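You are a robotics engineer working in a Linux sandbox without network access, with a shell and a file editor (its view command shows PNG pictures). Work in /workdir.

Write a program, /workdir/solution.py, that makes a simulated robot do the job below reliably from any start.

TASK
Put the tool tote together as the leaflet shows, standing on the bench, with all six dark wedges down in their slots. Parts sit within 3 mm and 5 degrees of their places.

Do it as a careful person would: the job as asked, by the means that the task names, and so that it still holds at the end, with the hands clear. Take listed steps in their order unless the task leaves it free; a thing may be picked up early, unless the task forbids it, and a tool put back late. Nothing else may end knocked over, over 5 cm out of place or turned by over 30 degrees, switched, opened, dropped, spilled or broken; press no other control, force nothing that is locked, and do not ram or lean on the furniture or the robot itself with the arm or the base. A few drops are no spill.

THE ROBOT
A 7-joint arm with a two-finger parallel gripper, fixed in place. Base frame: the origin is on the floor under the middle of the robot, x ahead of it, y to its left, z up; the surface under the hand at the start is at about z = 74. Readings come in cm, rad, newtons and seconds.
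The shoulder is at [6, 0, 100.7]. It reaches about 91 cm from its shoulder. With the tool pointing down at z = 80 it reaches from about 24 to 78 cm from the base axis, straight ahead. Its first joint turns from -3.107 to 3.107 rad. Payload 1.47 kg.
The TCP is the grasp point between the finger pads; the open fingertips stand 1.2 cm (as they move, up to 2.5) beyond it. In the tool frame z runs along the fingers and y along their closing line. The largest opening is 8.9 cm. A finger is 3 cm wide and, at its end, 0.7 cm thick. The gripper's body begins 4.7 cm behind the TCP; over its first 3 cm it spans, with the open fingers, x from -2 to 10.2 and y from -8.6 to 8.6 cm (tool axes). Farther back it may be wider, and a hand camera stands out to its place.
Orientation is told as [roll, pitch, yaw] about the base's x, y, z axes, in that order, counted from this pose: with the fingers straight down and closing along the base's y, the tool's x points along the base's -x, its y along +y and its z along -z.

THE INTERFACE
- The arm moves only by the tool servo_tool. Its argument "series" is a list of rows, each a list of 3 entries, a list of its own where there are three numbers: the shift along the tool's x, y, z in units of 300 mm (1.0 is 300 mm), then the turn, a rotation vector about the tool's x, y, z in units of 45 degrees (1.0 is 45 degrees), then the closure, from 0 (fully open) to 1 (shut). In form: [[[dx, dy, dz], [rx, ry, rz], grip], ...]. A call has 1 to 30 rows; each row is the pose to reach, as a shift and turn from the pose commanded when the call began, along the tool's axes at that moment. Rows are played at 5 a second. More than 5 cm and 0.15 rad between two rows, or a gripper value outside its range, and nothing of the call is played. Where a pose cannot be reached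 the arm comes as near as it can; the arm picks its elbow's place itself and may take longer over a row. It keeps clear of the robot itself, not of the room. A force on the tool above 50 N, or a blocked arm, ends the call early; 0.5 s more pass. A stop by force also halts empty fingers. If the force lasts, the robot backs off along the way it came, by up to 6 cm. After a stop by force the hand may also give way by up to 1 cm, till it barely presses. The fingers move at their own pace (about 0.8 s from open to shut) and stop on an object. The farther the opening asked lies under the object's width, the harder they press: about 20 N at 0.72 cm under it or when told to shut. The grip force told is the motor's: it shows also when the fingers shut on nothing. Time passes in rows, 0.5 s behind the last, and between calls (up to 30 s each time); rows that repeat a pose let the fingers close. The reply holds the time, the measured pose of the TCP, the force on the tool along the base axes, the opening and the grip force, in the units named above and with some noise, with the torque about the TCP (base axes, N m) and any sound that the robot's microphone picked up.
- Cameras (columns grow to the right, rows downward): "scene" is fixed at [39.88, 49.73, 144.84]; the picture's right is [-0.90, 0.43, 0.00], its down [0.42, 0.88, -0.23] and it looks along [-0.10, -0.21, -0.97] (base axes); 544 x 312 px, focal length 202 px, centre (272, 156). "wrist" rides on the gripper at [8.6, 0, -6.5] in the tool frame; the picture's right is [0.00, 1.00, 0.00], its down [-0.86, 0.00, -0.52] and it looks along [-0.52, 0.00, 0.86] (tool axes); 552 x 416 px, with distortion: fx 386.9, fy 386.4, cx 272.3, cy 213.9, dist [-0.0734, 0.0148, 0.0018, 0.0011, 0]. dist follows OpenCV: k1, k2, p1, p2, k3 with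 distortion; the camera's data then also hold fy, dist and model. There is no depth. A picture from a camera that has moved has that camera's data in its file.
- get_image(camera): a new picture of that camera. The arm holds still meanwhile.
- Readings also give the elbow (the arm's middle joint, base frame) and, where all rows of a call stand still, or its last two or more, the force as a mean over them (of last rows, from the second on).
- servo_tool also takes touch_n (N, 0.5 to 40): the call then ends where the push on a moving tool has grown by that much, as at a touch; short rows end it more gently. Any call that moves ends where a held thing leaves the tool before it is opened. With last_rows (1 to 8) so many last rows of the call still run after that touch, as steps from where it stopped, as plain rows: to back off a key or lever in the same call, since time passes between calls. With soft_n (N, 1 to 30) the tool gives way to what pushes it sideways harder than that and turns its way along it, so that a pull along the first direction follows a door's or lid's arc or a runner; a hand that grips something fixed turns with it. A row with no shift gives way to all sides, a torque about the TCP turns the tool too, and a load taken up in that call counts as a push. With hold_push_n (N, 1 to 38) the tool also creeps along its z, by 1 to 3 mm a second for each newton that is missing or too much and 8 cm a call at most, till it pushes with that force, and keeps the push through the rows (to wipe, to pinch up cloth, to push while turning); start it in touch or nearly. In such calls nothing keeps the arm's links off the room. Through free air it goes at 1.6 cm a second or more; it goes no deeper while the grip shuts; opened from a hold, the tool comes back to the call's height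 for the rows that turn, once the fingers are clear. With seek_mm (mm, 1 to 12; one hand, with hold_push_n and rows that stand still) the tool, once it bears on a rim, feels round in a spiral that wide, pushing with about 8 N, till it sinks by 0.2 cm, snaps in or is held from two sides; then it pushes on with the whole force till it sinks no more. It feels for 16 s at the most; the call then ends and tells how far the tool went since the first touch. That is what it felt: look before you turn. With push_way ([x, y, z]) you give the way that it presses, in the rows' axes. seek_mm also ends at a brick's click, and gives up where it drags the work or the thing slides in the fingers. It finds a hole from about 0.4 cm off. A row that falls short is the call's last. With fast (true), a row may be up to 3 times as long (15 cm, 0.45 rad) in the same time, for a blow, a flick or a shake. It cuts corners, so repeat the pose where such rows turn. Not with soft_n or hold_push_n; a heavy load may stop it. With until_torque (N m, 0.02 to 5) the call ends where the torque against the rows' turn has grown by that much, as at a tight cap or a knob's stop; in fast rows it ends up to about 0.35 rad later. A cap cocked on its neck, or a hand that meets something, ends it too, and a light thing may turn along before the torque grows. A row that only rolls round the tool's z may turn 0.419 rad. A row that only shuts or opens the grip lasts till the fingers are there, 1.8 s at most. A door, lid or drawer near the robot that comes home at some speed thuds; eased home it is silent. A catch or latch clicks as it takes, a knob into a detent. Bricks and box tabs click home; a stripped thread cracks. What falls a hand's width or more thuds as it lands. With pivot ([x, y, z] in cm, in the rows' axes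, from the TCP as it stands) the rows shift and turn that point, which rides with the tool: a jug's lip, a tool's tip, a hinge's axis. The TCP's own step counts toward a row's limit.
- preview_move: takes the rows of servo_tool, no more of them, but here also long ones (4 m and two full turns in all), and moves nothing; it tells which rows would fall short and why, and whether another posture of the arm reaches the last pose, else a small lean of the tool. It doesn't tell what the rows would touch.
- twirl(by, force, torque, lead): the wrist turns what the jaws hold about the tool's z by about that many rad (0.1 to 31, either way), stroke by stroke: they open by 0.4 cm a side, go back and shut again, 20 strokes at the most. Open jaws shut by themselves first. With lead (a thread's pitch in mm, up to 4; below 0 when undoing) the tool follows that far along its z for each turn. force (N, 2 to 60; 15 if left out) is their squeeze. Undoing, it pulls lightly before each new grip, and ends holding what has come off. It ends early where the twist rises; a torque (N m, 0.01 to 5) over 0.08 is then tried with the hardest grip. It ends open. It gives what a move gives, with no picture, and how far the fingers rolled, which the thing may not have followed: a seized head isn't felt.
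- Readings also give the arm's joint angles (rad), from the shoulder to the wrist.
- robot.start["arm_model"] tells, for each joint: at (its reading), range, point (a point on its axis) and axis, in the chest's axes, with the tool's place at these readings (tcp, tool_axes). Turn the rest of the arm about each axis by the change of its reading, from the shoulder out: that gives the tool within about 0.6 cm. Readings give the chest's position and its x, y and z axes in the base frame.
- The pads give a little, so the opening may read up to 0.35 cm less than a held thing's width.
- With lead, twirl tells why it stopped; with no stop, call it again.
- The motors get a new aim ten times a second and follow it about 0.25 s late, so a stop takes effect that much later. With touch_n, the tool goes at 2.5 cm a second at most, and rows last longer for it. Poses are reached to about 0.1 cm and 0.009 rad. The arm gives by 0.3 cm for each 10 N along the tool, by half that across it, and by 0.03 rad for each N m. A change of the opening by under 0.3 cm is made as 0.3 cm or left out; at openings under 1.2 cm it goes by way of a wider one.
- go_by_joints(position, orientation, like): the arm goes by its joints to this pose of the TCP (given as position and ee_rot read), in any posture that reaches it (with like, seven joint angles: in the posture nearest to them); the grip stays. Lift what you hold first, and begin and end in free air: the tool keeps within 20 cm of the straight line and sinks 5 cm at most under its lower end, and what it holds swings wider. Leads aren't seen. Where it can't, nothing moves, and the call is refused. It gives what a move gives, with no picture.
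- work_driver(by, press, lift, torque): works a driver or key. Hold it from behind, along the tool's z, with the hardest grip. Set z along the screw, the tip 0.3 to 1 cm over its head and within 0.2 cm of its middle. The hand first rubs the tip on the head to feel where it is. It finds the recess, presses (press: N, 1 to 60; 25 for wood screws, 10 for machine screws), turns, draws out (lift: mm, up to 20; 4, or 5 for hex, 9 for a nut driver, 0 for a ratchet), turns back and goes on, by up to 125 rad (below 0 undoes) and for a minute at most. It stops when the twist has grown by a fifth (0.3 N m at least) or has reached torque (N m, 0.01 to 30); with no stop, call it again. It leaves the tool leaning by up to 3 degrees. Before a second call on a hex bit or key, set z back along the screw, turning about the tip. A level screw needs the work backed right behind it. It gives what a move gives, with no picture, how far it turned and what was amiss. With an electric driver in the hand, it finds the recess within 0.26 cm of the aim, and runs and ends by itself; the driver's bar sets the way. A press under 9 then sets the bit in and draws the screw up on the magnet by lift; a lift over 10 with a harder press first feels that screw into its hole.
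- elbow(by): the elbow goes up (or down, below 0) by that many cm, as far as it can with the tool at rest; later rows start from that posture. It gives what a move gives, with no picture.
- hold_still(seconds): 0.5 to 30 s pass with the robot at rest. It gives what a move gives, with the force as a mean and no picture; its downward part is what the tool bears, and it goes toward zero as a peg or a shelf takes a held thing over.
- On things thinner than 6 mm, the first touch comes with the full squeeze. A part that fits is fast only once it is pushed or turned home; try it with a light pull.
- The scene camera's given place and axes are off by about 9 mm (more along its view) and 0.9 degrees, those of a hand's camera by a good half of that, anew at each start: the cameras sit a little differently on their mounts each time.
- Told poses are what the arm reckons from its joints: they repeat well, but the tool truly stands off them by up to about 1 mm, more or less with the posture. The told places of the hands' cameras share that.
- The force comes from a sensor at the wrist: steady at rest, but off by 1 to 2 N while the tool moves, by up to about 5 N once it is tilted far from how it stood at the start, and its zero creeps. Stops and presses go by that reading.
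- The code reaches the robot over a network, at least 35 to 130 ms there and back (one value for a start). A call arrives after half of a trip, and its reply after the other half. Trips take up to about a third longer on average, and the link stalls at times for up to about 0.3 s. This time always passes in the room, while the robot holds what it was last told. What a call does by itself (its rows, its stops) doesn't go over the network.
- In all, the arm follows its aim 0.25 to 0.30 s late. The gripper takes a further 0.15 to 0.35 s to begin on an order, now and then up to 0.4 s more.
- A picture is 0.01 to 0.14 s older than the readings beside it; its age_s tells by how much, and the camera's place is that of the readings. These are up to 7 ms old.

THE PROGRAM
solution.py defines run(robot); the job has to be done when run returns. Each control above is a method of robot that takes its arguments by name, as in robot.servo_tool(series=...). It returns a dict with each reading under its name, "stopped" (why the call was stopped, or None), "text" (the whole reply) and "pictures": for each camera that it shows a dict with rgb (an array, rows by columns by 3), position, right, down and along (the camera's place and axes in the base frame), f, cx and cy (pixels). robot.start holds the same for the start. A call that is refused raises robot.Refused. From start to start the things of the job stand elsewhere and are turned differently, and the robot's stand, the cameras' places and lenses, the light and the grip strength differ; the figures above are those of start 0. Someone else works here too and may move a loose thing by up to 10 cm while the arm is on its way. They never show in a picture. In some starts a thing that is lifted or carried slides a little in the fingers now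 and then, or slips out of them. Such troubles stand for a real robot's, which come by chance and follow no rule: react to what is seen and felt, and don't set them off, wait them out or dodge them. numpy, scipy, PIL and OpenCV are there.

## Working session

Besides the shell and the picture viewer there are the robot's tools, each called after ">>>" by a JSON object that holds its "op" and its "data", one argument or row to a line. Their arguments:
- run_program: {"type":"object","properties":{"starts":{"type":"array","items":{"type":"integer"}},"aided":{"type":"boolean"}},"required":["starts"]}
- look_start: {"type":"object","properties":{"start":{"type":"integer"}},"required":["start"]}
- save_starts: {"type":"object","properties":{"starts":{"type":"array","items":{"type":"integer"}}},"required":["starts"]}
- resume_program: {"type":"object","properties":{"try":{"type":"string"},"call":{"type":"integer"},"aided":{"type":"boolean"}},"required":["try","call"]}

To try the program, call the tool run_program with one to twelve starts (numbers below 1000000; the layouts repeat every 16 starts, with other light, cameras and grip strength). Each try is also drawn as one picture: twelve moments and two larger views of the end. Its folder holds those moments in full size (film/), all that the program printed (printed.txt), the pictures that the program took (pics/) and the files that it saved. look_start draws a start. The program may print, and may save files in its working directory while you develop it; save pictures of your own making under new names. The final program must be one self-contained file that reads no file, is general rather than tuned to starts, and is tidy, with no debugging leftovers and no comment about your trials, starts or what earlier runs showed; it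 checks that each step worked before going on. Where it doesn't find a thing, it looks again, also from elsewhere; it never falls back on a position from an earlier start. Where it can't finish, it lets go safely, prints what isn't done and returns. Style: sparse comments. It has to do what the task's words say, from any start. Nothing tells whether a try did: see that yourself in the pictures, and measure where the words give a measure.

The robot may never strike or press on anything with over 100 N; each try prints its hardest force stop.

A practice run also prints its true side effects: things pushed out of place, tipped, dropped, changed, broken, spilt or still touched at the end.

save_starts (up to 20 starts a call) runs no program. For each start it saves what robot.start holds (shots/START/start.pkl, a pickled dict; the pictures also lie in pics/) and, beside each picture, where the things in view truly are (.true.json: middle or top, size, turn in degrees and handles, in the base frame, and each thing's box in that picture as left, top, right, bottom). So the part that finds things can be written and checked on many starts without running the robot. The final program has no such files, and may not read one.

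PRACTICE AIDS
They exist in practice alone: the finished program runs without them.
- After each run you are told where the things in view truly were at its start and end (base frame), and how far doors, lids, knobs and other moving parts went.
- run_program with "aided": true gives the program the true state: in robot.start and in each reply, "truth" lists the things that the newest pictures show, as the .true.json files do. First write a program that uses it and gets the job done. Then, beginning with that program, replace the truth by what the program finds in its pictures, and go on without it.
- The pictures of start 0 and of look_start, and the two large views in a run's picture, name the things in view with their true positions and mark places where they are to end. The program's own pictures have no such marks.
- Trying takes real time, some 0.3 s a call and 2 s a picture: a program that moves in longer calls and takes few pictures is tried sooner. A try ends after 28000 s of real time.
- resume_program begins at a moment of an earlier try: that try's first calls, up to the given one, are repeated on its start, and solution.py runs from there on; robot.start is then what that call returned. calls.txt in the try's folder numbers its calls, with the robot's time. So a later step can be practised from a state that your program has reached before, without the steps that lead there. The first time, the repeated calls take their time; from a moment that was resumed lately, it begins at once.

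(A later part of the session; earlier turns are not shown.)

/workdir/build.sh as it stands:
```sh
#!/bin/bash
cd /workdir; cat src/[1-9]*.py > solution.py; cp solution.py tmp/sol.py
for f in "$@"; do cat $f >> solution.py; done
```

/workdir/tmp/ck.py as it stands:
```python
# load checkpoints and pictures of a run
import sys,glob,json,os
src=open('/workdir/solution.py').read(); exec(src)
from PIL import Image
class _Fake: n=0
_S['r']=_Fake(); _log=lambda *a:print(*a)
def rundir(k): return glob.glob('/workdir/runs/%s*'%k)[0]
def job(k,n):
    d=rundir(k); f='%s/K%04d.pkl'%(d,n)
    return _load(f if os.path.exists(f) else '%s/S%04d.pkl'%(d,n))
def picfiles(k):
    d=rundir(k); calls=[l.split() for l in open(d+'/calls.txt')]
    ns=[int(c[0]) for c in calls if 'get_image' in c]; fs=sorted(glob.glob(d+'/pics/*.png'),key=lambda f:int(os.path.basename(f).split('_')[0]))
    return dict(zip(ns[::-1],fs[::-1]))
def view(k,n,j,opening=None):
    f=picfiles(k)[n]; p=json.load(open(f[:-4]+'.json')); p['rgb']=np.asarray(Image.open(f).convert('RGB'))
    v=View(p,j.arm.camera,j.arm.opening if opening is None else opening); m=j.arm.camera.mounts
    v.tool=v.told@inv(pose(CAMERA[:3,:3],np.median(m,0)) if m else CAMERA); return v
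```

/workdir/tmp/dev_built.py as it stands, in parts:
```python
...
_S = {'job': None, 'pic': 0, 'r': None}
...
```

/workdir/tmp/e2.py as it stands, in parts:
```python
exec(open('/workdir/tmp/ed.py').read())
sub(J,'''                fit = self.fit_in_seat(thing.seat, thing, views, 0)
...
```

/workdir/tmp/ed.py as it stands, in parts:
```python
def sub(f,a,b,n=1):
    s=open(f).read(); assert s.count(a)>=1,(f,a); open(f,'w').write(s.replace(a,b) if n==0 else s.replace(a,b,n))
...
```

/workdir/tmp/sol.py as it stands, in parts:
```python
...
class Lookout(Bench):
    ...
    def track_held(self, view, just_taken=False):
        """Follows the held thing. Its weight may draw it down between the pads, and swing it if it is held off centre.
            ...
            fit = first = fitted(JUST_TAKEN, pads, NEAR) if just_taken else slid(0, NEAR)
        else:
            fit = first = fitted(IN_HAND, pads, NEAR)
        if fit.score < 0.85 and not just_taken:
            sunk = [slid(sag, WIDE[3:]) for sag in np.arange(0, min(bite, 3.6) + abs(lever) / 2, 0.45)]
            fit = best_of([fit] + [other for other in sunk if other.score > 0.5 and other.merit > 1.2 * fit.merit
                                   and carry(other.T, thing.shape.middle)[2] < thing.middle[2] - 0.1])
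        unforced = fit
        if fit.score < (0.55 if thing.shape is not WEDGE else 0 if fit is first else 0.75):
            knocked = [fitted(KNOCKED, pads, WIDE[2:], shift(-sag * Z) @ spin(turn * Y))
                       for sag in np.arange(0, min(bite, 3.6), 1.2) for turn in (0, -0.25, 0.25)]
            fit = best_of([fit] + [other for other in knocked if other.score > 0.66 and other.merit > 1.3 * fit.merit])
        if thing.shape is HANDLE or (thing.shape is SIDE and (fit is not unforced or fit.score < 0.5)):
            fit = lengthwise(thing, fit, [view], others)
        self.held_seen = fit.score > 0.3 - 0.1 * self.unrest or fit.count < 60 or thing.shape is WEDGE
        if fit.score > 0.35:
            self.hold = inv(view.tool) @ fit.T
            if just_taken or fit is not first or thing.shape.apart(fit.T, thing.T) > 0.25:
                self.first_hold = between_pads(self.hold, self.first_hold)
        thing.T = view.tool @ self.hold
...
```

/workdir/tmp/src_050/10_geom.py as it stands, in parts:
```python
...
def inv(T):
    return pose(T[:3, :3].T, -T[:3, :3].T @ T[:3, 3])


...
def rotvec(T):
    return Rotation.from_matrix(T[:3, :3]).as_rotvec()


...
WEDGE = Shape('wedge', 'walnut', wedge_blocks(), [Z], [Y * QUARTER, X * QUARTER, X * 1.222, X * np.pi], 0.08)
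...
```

```bash
cd /workdir; cat > tmp/e3.py <<'E'
exec(open('/workdir/tmp/ed.py').read())
sub(L,'''        if fit.score < (0.55 if thing.shape is not WEDGE else 0 if fit is first else 0.75):
''','''        doubt, proof = (0.55, 0.66) if thing.shape is not WEDGE else (0.3, 0.78) if fit is first else (0.75, 0.66)
        if fit.score < doubt:
''')
sub(L,'''for other in knocked if other.score > 0.66 and other.merit > 1.3 * fit.merit])''','''for other in knocked if other.score > proof and other.merit > 1.3 * fit.merit])''')
E
python3 tmp/e3.py; ./dev.sh "MAX_TROUBLE=14"; cat > tmp/t5.py <<'E'
exec(open('/workdir/tmp/ck.py').read())
for run,k,n in (('050_start337',760,764),('045_start304',730,734),('048_start334',340,342),('050_start340',313,322)):
    j=job(run,k); _S['job']=j
    if not hasattr(j.arm.camera,'mounts'): j.arm.camera.mounts=[]
    v=view(run,n,j,2.4); h=j.hold; j.track_held(v); print(run,(j.hold@inv(h))[:3,3].round(2),rotvec(j.hold@inv(h)).round(2))
E
export OMP_NUM_THREADS=1; python3 tmp/t5.py; awk 'length>120' src/[1-9]*.py; cat src/10_geom.py; sed -n 1,184p src/20_vision.py
```

```text
050_start337 [-0.64  0.02  2.13] [-0.   -0.02 -0.  ]
045_start304 [-0.24  0.    1.81] [ 0.   -0.18  0.  ]
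048_start334 [-0.  0.  0.] [0. 0. 0.]
050_start340 [-0. -0. -0.] [0. 0. 0.]
"""Assembles the tool tote: ends, four wedges, sides, dividers, handle bar, two wedges.

Lengths are in cm and angles in rad. A pose is a 4x4 matrix in the base frame.
"""
import collections
import contextlib
import functools
import itertools

import cv2
import numpy as np
from scipy.sparse import coo_matrix, csgraph
from scipy.spatial import ConvexHull
from scipy.spatial.transform import Rotation
from scipy.special import ndtr

# ---------------------------------------------------------------- geometry

X, Y, Z = np.eye(3)


def pose(R=np.eye(3), t=(0, 0, 0)):
    T = np.eye(4)
    T[:3, :3], T[:3, 3] = R, t
    return T


def shift(*t):
    return pose(t=t if len(t) == 3 else t[0])


def spin(w):
    return pose(cv2.Rodrigues(np.array(w, float))[0])


def spin_about(point, w):
    return shift(point) @ spin(w) @ shift(-np.asarray(point))


def inv(T):
    return pose(T[:3, :3].T, -T[:3, :3].T @ T[:3, 3])


def rigid(T):
    """The pose freed of rounding errors."""
    u, _, v = np.linalg.svd(T[:3, :3])
    return pose(u @ v, T[:3, 3])


def carry(T, points):
    return np.asarray(points) @ T[:3, :3].T + T[:3, 3]


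def rotvec(T):
    return Rotation.from_matrix(T[:3, :3]).as_rotvec()


def norm(v):
    return np.linalg.norm(v, axis=-1)


def unit(v):
    return v / np.maximum(norm(v), 1e-9)[..., None]


def wrap(angle):
    return (angle + np.pi) % (2 * np.pi) - np.pi


def heading(v):
    return np.arctan2(v[1], v[0])


def blend(A, B, k):
    D = inv(A) @ B
    return A @ shift(D[:3, 3] * k) @ spin(rotvec(D) * k)


def line(A, B, step=1.0, turn=0.1):
    """Poses from A (left out) to B."""
    D = inv(A) @ B
    n = int(max(norm(D[:3, 3]) / step, norm(rotvec(D)) / turn, 1) + 0.999)
    return [blend(A, B, k / n) for k in range(1, n + 1)]


def box(x0, x1, y0, y1, z0, z1, z1_far=None):
    z2 = z1 if z1_far is None else z1_far
    return np.array([[x0, y0, z0], [x1, y0, z0], [x1, y1, z0], [x0, y1, z0],
                     [x0, y0, z1], [x1, y0, z1], [x1, y1, z2], [x0, y1, z2]], float)


def mirrored(blocks, axis):
    return blocks + [b * (1 - 2 * axis) for b in blocks]


def planes(blocks):
    a, b, c = (blocks[:, i] for i in ([0, 4, 0, 1, 2, 3], [1, 5, 1, 2, 3, 0], [2, 6, 5, 6, 7, 4]))
    normals = unit(np.cross(b - a, c - a))
    normals *= np.sign(((a - blocks.mean(1)[:, None]) * normals).sum(2))[..., None]
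    return normals, (normals * a).sum(2)


def hidden(normals, offsets, points, eye):
    """Which points have one of these convex blocks between themselves and the eye."""
    flat = normals.reshape(-1, 3).T
    rate = ((eye - points) @ flat).reshape(len(points), -1, 6)
    rate[np.abs(rate) < 1e-9] = 1e-9
    t = (offsets - (points @ flat).reshape(rate.shape)) / rate
    return (np.where(rate < 0, t, 0).max(2).clip(0) < np.where(rate > 0, t, 1).min(2).clip(None, 1)).any(1)


def skin_of(blocks, spacing):
    points = []
    for b in blocks:
        counts = [int(norm(b[i] - b[0]) / spacing) + 2 for i in (1, 3, 4)]
        u, v, w = (g.reshape(-1, 1) for g in np.meshgrid(*(np.linspace(0, 1, n) for n in counts)))
        low, high = ((b[k] * (1 - u) + b[k + 1] * u) * (1 - v) + (b[k + 3] * (1 - u) + b[k + 2] * u) * v
                     for k in (0, 4))
        points.append((low * (1 - w) + high * w)[(np.c_[u, v, w] % 1 == 0).any(1)])
    points = np.concatenate(points)
    return points[np.unique((points * 4).round(), axis=0, return_index=True)[1]]


def underside(points, cell=1.0):
    """The lowest of these points over each cell of the ground."""
    points = points[np.argsort(points[:, 2])]
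    return points[np.unique((points[:, :2] / cell).round(), axis=0, return_index=True)[1]]


class Solid:
    """A body made of convex blocks."""

    def __init__(self, blocks):
        self.blocks = np.array(blocks)
        self.normals, self.offsets = planes(self.blocks)
        self.skin = self.blocks.reshape(-1, 3)
        self.hull = self.skin[ConvexHull(self.skin).vertices]
        self.low, self.high = self.skin.min(0), self.skin.max(0)
        self.middle, self.radius = (self.low + self.high) / 2, norm(self.high - self.low) / 2

    def distance(self, points):
        heights = (points @ self.normals.reshape(-1, 3).T).reshape(*points.shape[:-1], *self.offsets.shape)
        return (heights - self.offsets).max(-1).min(-1)

    def inside(self, points):
        return self.distance(points) < 1e-6

    def apart(self, A, B):
        """How far its points move between two poses, at most."""
        return norm(carry(A, self.hull) - carry(B, self.hull)).max()

    def gap(self, other, T, most=4.0):
        """How far it is to another solid that stands at T in this one's frame."""
        if norm(carry(T, other.middle) - self.middle) > self.radius + other.radius + most:
            return most
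        for solid, points in ((self, carry(T, other.skin)), (other, carry(inv(T), self.skin))):
            points = points[((points > solid.low - most) & (points < solid.high + most)).all(1)]
            if len(points) and most > 0:
                most = min(most, solid.distance(points).min())
        return most


class Shape(Solid):
    """A kind of thing, with points along its edges and over its skin.

    twins are the half turns that leave it the same, rests the ways it can lie on a bench.
    """

    def __init__(self, name, tone, blocks, twins=(), rests=(), spacing=0.12):
        super().__init__(blocks)
        self.name, self.tone = name, tone
        self.twins = [np.eye(4)] + [spin_about(self.middle, np.pi * axis) for axis in twins]
        self.rests = [self.set_down(spin(w)) for w in [(0, 0, 0), *rests]]
        self.trace_edges(spacing)
        self.skin = skin_of(self.blocks, 1.2 if self.radius > 20 else 0.8)

    def set_down(self, T):
        x, y, _ = carry(T, self.middle)
        return shift(-x, -y, -carry(T, self.hull)[:, 2].min()) @ T

    def trace_edges(self, spacing):
        angles = (np.arange(24) + 0.37) * np.pi / 12
        pairs = [(i, (i + 1) % 4) for i in range(4)]
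        pairs += [(i + 4, j + 4) for i, j in pairs] + [(i, i + 4) for i in range(4)]
        rows = []
        for block, (i, j) in itertools.product(self.blocks, pairs):
            length = norm(block[j] - block[i])
            if length < 0.2:
                continue
            n = max(1, int(length / spacing))
            along = (block[j] - block[i]) / length
            points = block[i] + np.outer((np.arange(n) + 0.5) / n * length, along)
            u = unit(np.cross(along, [0.3, 0.5, 0.8]))
            ring = np.outer(np.cos(angles), u) + np.outer(np.sin(angles), np.cross(along, u))
            for point, solid in zip(points, self.inside(points[:, None] + 0.01 * ring)):
                if solid.sum() not in (0, 12, 24):
                    rows.append([*point, *along, *unit(ring[~solid].mean(0)), np.cos(solid.mean() * np.pi)])
        rows = np.array(rows)
        keys = np.c_[rows[:, :3] * 1.3 / spacing, np.abs(rows[:, 3:6]) * 5].round()
        rows = rows[np.sort(np.unique(keys, axis=0, return_index=True)[1])]
        self.edges, self.along, self.outward, self.sharpness = rows[:, :3], rows[:, 3:6], rows[:, 6:9], rows[:, 9]
        self.range = 11 / ((np.arange(len(rows)) * 0.618) % 1 + 0.01)  # from afar fewer points will do


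def slotted_tip(x0, y, half, z0, z1):
    near, far, slot = 11.445, 12.725, 0.64
    return [box(x0, near, y - half, y + half, z0, z1), box(far, 14, y - half, y + half, z0, z1),
            box(near, far, y - half, y - slot, z0, z1), box(near, far, y + slot, y + half, z0, z1)]


def end_blocks():
    def roof(y):
        return 16.4 - (y - 2.6) * 7.2 / 4.3

    return [box(-1.7, 1.7, -6.9, 6.9, 0, 1.2), box(-0.7, 0.7, -6.9, 6.9, 1.2, 2.56),
            box(-0.7, 0.7, -1.26, 1.26, 2.56, 4.04), box(-0.7, 0.7, -2.6, 2.6, 4.04, 13.36),
            box(-0.7, 0.7, -2.6, 2.6, 15.04, 16.4), box(-0.7, -0.65, -1.24, 1.24, 13.36, 15.04),
            *mirrored([box(-0.7, 0.7, 1.24, 2.6, 13.36, 15.04), box(-0.7, 0.7, 3.94, 4.96, 2.56, 4.04),
                       box(-0.7, 0.7, 2.6, 4.96, 4.04, 16.4, roof(4.96)),
                       box(-0.7, 0.2, 4.96, 6.24, 2.56, roof(4.96), roof(6.24)),
                       box(-0.7, 0.7, 6.24, 6.9, 2.56, roof(6.24), 9.2)], Y)]


def wedge_blocks():
    tip = np.r_[box(-0.4, 0.4, -0.4, 0.4, 0, 1)[:4], box(-0.585, 0.585, -0.585, 0.585, 0, 0.6)[4:]]
    return [box(-0.6, 0.6, -1.2, 1.2, 2.2, 4.2), box(-0.585, 0.585, -0.585, 0.585, 0.6, 2.2), tip]


def stand_blocks():
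    cuts = [-16.2] + [(i - 2.5) * 5.6 + d for i in range(6) for d in (-0.67, 0.67)] + [16.2]
    return mirrored([box(-16.2, 16.2, 0.67, 1.8, 0, 2.8)], Y) + [
        box(a, b, -0.67, 0.67, 0, 2.8) for a, b in zip(cuts[::2], cuts[1::2])]


QUARTER = np.pi / 2
BOTTOM = Shape('bottom', 'beech', [box(-10, 10, -4.95, 4.95, 2.6, 4)] + mirrored(
    [box(5.2, 8, -4.95, 4.95, 0, 2.6)] + mirrored(slotted_tip(10, 2.6, 1.3, 2.6, 4), Y), X), [Z])
END = Shape('end', 'cherry', end_blocks(), [], [X * QUARTER, -X * QUARTER, Y * 1.637, Y * -1.637])
SIDE = Shape('side', 'cherry', [box(-10.45, 10.45, -0.6, 0.2, 0, 5.4), box(-2.76, 2.76, 0.2, 0.6, 0, 5.4)]
             + mirrored([box(4.04, 10.45, 0.2, 0.6, 0, 5.4)], X), [Y], [X * QUARTER, -X * QUARTER, Y * QUARTER])
DIVIDER = Shape('divider', 'pine', [box(-5.35, 5.35, -0.6, 0.6, 0, 4)], [X, Y, Z], [X * QUARTER, Y * QUARTER])
HANDLE = Shape('handle bar', 'pine', mirrored(slotted_tip(0, 0, 1.2, 0, 1.6), X), [X, Y, Z],
               [X * QUARTER, Y * QUARTER])
WEDGE = Shape('wedge', 'walnut', wedge_blocks(), [Z], [Y * QUARTER, X * QUARTER, X * 1.222, X * np.pi], 0.08)
STAND = Shape('key stand', 'deal', stand_blocks(), [Z], spacing=0.2)
LEAFLET = Shape('leaflet', 'paper', [np.r_[box(-21, 21, -9.75, 9.65, 0, 1)[:4], box(-21, 21, 5.4, 5.6, 0, 26.3)[4:]]],
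                spacing=0.4)


class Thing:
    seat, lost, sought = None, False, False
    stops = ()  # the spots where it has been set down

    def __init__(self, shape, T):
        self.shape, self.T = shape, T

    @property
    def middle(self):
        return carry(self.T, self.shape.middle)

    @property
    def corners(self):
        return carry(self.T, self.shape.hull)

    @property
    def skin(self):
        return carry(self.T, self.shape.skin)


# ---------------------------------------------------------------- vision

CAMERA = pose(Rotation.from_matrix([[0, -0.8558, -0.5172], [1, 0, 0], [0, -0.5172, 0.8558]]).as_matrix(),
              (8.63, 0, -6.41))
# Mean and spread of log(R/G), log(G/B) and log(G), counted from the bench's colour.
TONES = {
    'bench': [((0, 0, 0), (.02, .022, .2)), ((.02, .03, -.55), (.025, .035, .3))],
    'grey': [((-.035, -.12, -.2), (.04, .05, .8))],
    'paper': [((-.045, -.1, .33), (.025, .035, .15))],
    'beech': [((.14, .165, .09), (.02, .027, .16)), ((.17, .21, -.55), (.045, .06, .35))],
    'cherry': [((.28, .22, -.2), (.035, .04, .22)), ((.35, .31, -.7), (.06, .08, .45))],
    'pine': [((.02, .063, .27), (.02, .02, .14)), ((.075, .145, -.35), (.035, .05, .27)),
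             ((.14, .19, -.45), (.04, .04, .2))],
    'walnut': [((.2, .06, -.87), (.03, .03, .18)), ((.22, .14, -1.2), (.06, .07, .33))],
    'deal': [((.07, .175, .2), (.025, .027, .14)), ((.16, .32, -.55), (.05, .09, .35))],
}
WIDE = (20, 16, 12, 9, 7, 5, 4, 3, 2, 2)
NEAR = (6, 6, 5, 4, 3, 2, 2)
# How far things may be from where they are thought to be: three shifts and three turns.
ON_BENCH = np.array([3, 3, 0.02, 0.0005, 0.0005, 0.5])
ANYHOW = np.array([0.3, 0.3, 0.3, 0.05, 0.05, 0.05])


def tip_reach(opening):
    return np.interp(opening, [0, 1.2, 2.7, 4.5, 6.7, 8.9], [2.45, 2.42, 2.36, 2.2, 1.8, 1.2])


def finger_blocks(opening, margin=0.0):
    y, tip, m = opening / 2, tip_reach(opening), margin
    return np.array(mirrored([box(-1.5 - m, 1.5 + m, y - m / 3, y + 0.75 + m, tip - 1.9, tip + m),
                              box(-1.5 - m, 1.5 + m, y - m / 3, y + 1.35 + m, -4.7, tip - 1.8 + m)], Y))


def sample(image, uv):
    flat = np.asarray(uv, np.float32).reshape(-1, 2)
    pad = -len(flat) % 512
    grid = np.r_[flat, np.zeros((pad, 2), np.float32)].reshape(-1, 512, 2)
    out = cv2.remap(image, grid, None, cv2.INTER_LINEAR, borderMode=cv2.BORDER_REPLICATE)
    return out.reshape(-1, *image.shape[2:])[:len(flat)].reshape(*uv.shape[:-1], *image.shape[2:])


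def tone_shares(colour, burnt):
    """How well each pixel suits each tone. Where a channel is burnt out, its colour is only a lower bound."""
    like = dict.fromkeys(TONES, 0)
    for tone, modes in TONES.items():
        for mean, spread in modes:
            off = (colour - np.float32(mean)) / np.float32(spread)
            off[burnt & (off < 0)] = 0
            like[tone] += (1 + np.einsum('ijk,ijk->ij', off, off) / 4) ** -4 / np.float32(np.prod(spread) ** 0.5)
    ground = like['bench'] + like['grey']
    rivals = 0.15 * (sum(like.values()) - ground)
    return {tone: l / (l + 0.01 + rivals + (ground - l if tone in ('bench', 'grey') else ground - 0.15 * l))
            for tone, l in like.items()}


class Camera:
    """What is learnt about a camera: how it sits on its mount and how it shows the bench."""

    def __init__(self):
        self.mounts, self.offset, self.bench, self.grey = [], np.eye(4), None, None

    def develop(self, take):
        """A picture from take(). If it is nearly black, it is made up of many."""
        picture = take()
        if np.percentile(picture['rgb'], 95) > 15:
            return picture
        frames = np.float32([picture['rgb']] + [take()['rgb'] for _ in range(23)])
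        mean, levels, grain = frames.mean(0), np.linspace(-2, 60, 600), np.percentile(frames.std(0), 70)
        cut_at_black = grain * (levels * ndtr(levels) + np.exp(-0.5 * levels ** 2) / np.sqrt(2 * np.pi))
        light = np.interp(cv2.GaussianBlur(mean, (0, 0), 0.7), cut_at_black, grain * levels).clip(0)
        self.grey = self.grey or max(0.1, np.median(light[..., 1]))
        return {**picture, 'rgb': np.minimum(255, 140 * (light / self.grey + 0.02) ** (1 / 2.3))}


class View:
    def __init__(self, picture, camera, opening=None):
        self.camera, self.opening = camera, opening
        axes = np.c_[picture['right'], picture['down'], picture['along']]
        self.told = pose(Rotation.from_matrix(axes).as_matrix(), picture['position'])
        self.focal = np.array([picture['f'], picture.get('fy', picture['f'])])
        self.centre = np.array([picture['cx'], picture['cy']]) - 0.5
        self.dist = picture.get('dist', np.zeros(5))
        rgb = np.asarray(picture['rgb'], np.float32)
        self.size = np.array(rgb.shape[1::-1])
        self.image = cv2.GaussianBlur(rgb, (0, 0), 0.6)
        log = np.log(cv2.GaussianBlur(rgb, (0, 0), 1.0) + 4)
        self.colour = np.dstack([log[..., 0] - log[..., 1], log[..., 1] - log[..., 2], log[..., 1]])
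        self.shares = self.tool = None

    @property
    def T(self):
        return self.told @ self.camera.offset

    def tone(self, name):
        if self.shares is None:
            colour = self.colour - self.camera.bench
            plain = (np.abs(colour) < [0.025, 0.03, 0.7]).all(2)
            if plain.mean() > 0.1:
                colour[..., 2] -= np.clip(np.percentile(colour[plain, 2], 60), -0.3, 0.3)
            self.shares = tone_shares(colour, self.image[..., [0, 1, 1]] > 250)
            self.shares['paper'] = cv2.morphologyEx(  # the drawings on it count as paper
                self.shares['paper'], cv2.MORPH_CLOSE, cv2.getStructuringElement(cv2.MORPH_CROSS, (91, 91)))
        return self.shares[name]

    def project(self, points):
        c = carry(inv(self.T), points)
        depth = np.maximum(c[..., 2], 1)
        x, y = c[..., 0] / depth, c[..., 1] / depth
        k1, k2, p1, p2, k3 = self.dist
        r2 = np.minimum(x * x + y * y, 2)
        gain = 1 + r2 * (k1 + r2 * (k2 + r2 * k3))
        uv = np.stack([x * gain + 2 * p1 * x * y + p2 * (r2 + 2 * x * x),
                       y * gain + p1 * (r2 + 2 * y * y) + 2 * p2 * x * y], -1) * self.focal + self.centre
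        return uv, (c[..., 2] > 3) & (uv > 4).all(-1) & (uv < self.size - 5).all(-1)

    def outline(self, blocks):
        mask = np.zeros(self.size[::-1], np.uint8)
        for block in blocks:
            if carry(inv(self.T), block)[:, 2].max() > 3:
                cv2.fillConvexPoly(mask, cv2.convexHull(self.project(block)[0].round().astype(np.int32)), 1)
        return mask

    def fingers(self):
        return [] if self.opening is None else carry(self.tool, finger_blocks(self.opening, 0.15))

    def visible(self, thing, others):
        """Indices of the edge points that this picture can show."""
        shape, T, eye = thing.shape, thing.T, self.T[:3, 3]
        index = np.nonzero(norm(carry(T, shape.edges) - eye) < shape.range)[0]
        index = index[self.project(carry(T, shape.edges[index]))[1]]
        lifted = shape.edges + 0.05 * shape.outward
        if len(index):
            index = index[~hidden(shape.normals, shape.offsets, lifted[index], carry(inv(T), eye))]
        if len(index) and self.opening is not None:
            index = index[~hidden(*planes(self.fingers()), carry(T, lifted[index]), eye)]
        ray = carry(T, shape.middle) - eye
        for other in others:
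            k = np.clip((other.middle - eye) @ ray / (ray @ ray), 0, 1)
            near = norm(eye + k * ray - other.middle) < other.shape.radius + k * shape.radius + 1
            if len(index) and near and other is not thing:
                back = inv(other.T)
                index = index[~hidden(other.shape.normals, other.shape.offsets,
                                      carry(back @ T, lifted[index]), carry(back, eye))]
        return index

    def match(self, shape, T, index, span):
        """Seeks each edge point across its edge: offset (px), weight, slope (px per cm), support, rim."""
        points, along, outward = carry(T, shape.edges[index]), *(
            v[index] @ T[:3, :3].T for v in (shape.along, shape.outward))
        rays = points - self.T[:3, 3]
        across = unit(np.cross(rays, along))
        across *= np.where((across * outward).sum(1) < 0, -1, 1)[:, None]
        rim = np.abs((unit(np.cross(across, along)) * outward).sum(1)) < shape.sharpness[index]
        uv, framed = self.project(points)
        tangent = unit(self.project(points + 0.02 * along)[0] - uv)
        normal = tangent[:, ::-1] * [1, -1]
        gain = ((self.project(points + 0.02 * across)[0] - uv) * normal).sum(1) / 0.02
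        normal *= np.sign(gain)[:, None]
        steps = np.arange(-span - 2.5, span + 2.6, 0.5)
        spots = uv[:, None] + normal[:, None] * steps[:, None]
        profile = sum(sample(self.image, spots + k * tangent[:, None]) for k in (-1.5, 0, 1.5)) / 3
        slope = norm(profile[:, 5:-3] - profile[:, 3:-5]) / np.sqrt(profile[:, 4:-4].mean(2) / 120 + 0.1)
        tone = sample(self.tone(shape.tone), spots)
        inner, outer, steps = tone[:, :-8], tone[:, 8:], steps[4:-4]
        fitting = np.where(rim[:, None], (0.15 + 0.85 * inner) * (1 - 0.6 * outer),
                           0.15 + 0.85 * np.minimum(inner, outer))
        if span > 6:  # from afar only the outline can be told from other edges
            fitting = rim[:, None] * np.clip(1.6 * inner, 0, 1) * np.clip(1 - 1.6 * outer, 0, 1)
        merit = slope / (slope + 15) * fitting * np.exp(-0.5 * (steps / (0.6 * span)) ** 2)
        merit = merit[:, 1:-1] * ((slope[:, 1:-1] > slope[:, :-2]) & (slope[:, 1:-1] >= slope[:, 2:]))
        i, j = np.arange(len(index)), merit.argmax(1) + 1
        a, b, c = slope[i, j - 1], slope[i, j], slope[i, j + 1]
        found = framed & (merit.max(1) > 0)
        offset = np.where(found, steps[j] + 0.25 * (a - c) / np.minimum(a - 2 * b + c, -1e-6), span)
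        weight = found * np.clip(b / 20, 0, 1) ** 2 * np.clip(fitting[i, j] * 2.5, 0, 1)
        tolerance = np.maximum(0.9, 0.037 * np.abs(gain))
        support = found * np.clip((b - 3) / 7, 0, 1) * np.exp(-0.5 * (offset / tolerance) ** 2)
        support *= np.clip(0.2 + 2 * inner[i, j], 0, 1)
        shaded = outward[:, 2] < -0.4  # lower edges merge with the shadow
        weight *= np.where(shaded, 0.3, 1) / (1 + (offset / ((0.7 if span > 6 else 0.3) * span)) ** 2) ** 2
        return offset, weight, across * np.abs(gain)[:, None], support, rim & ~shaded
```

```bash
cd /workdir; ./build.sh; python3 -c "import ast;ast.parse(open('solution.py').read())"; wc -l solution.py; awk 'length>120' solution.py | wc -l; grep -n -E "open\(|pickle|imwrite|_log|truth|RESUME|import os|import time|\.save|np\.load" solution.py; grep -n "print(" solution.py; python3 -m pyflakes solution.py 2>&1 | head; grep -n -i -E "#.*(start [0-9]|run [0-9]|trial|earlier run|try [0-9])" solution.py; cp solution.py tmp/solution_051.py; rm -rf tmp/src_051; cp -r src tmp/src_051
```

```text
2566 solution.py
0
2547:                print(f'Trying again: {trouble}.')
2564:            print(f'Stopped: {trouble}.')
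2566:    print('Not in place: ' + ', '.join(missing) if missing else 'The tote is assembled.')
python3.13: No module named pyflakes
```

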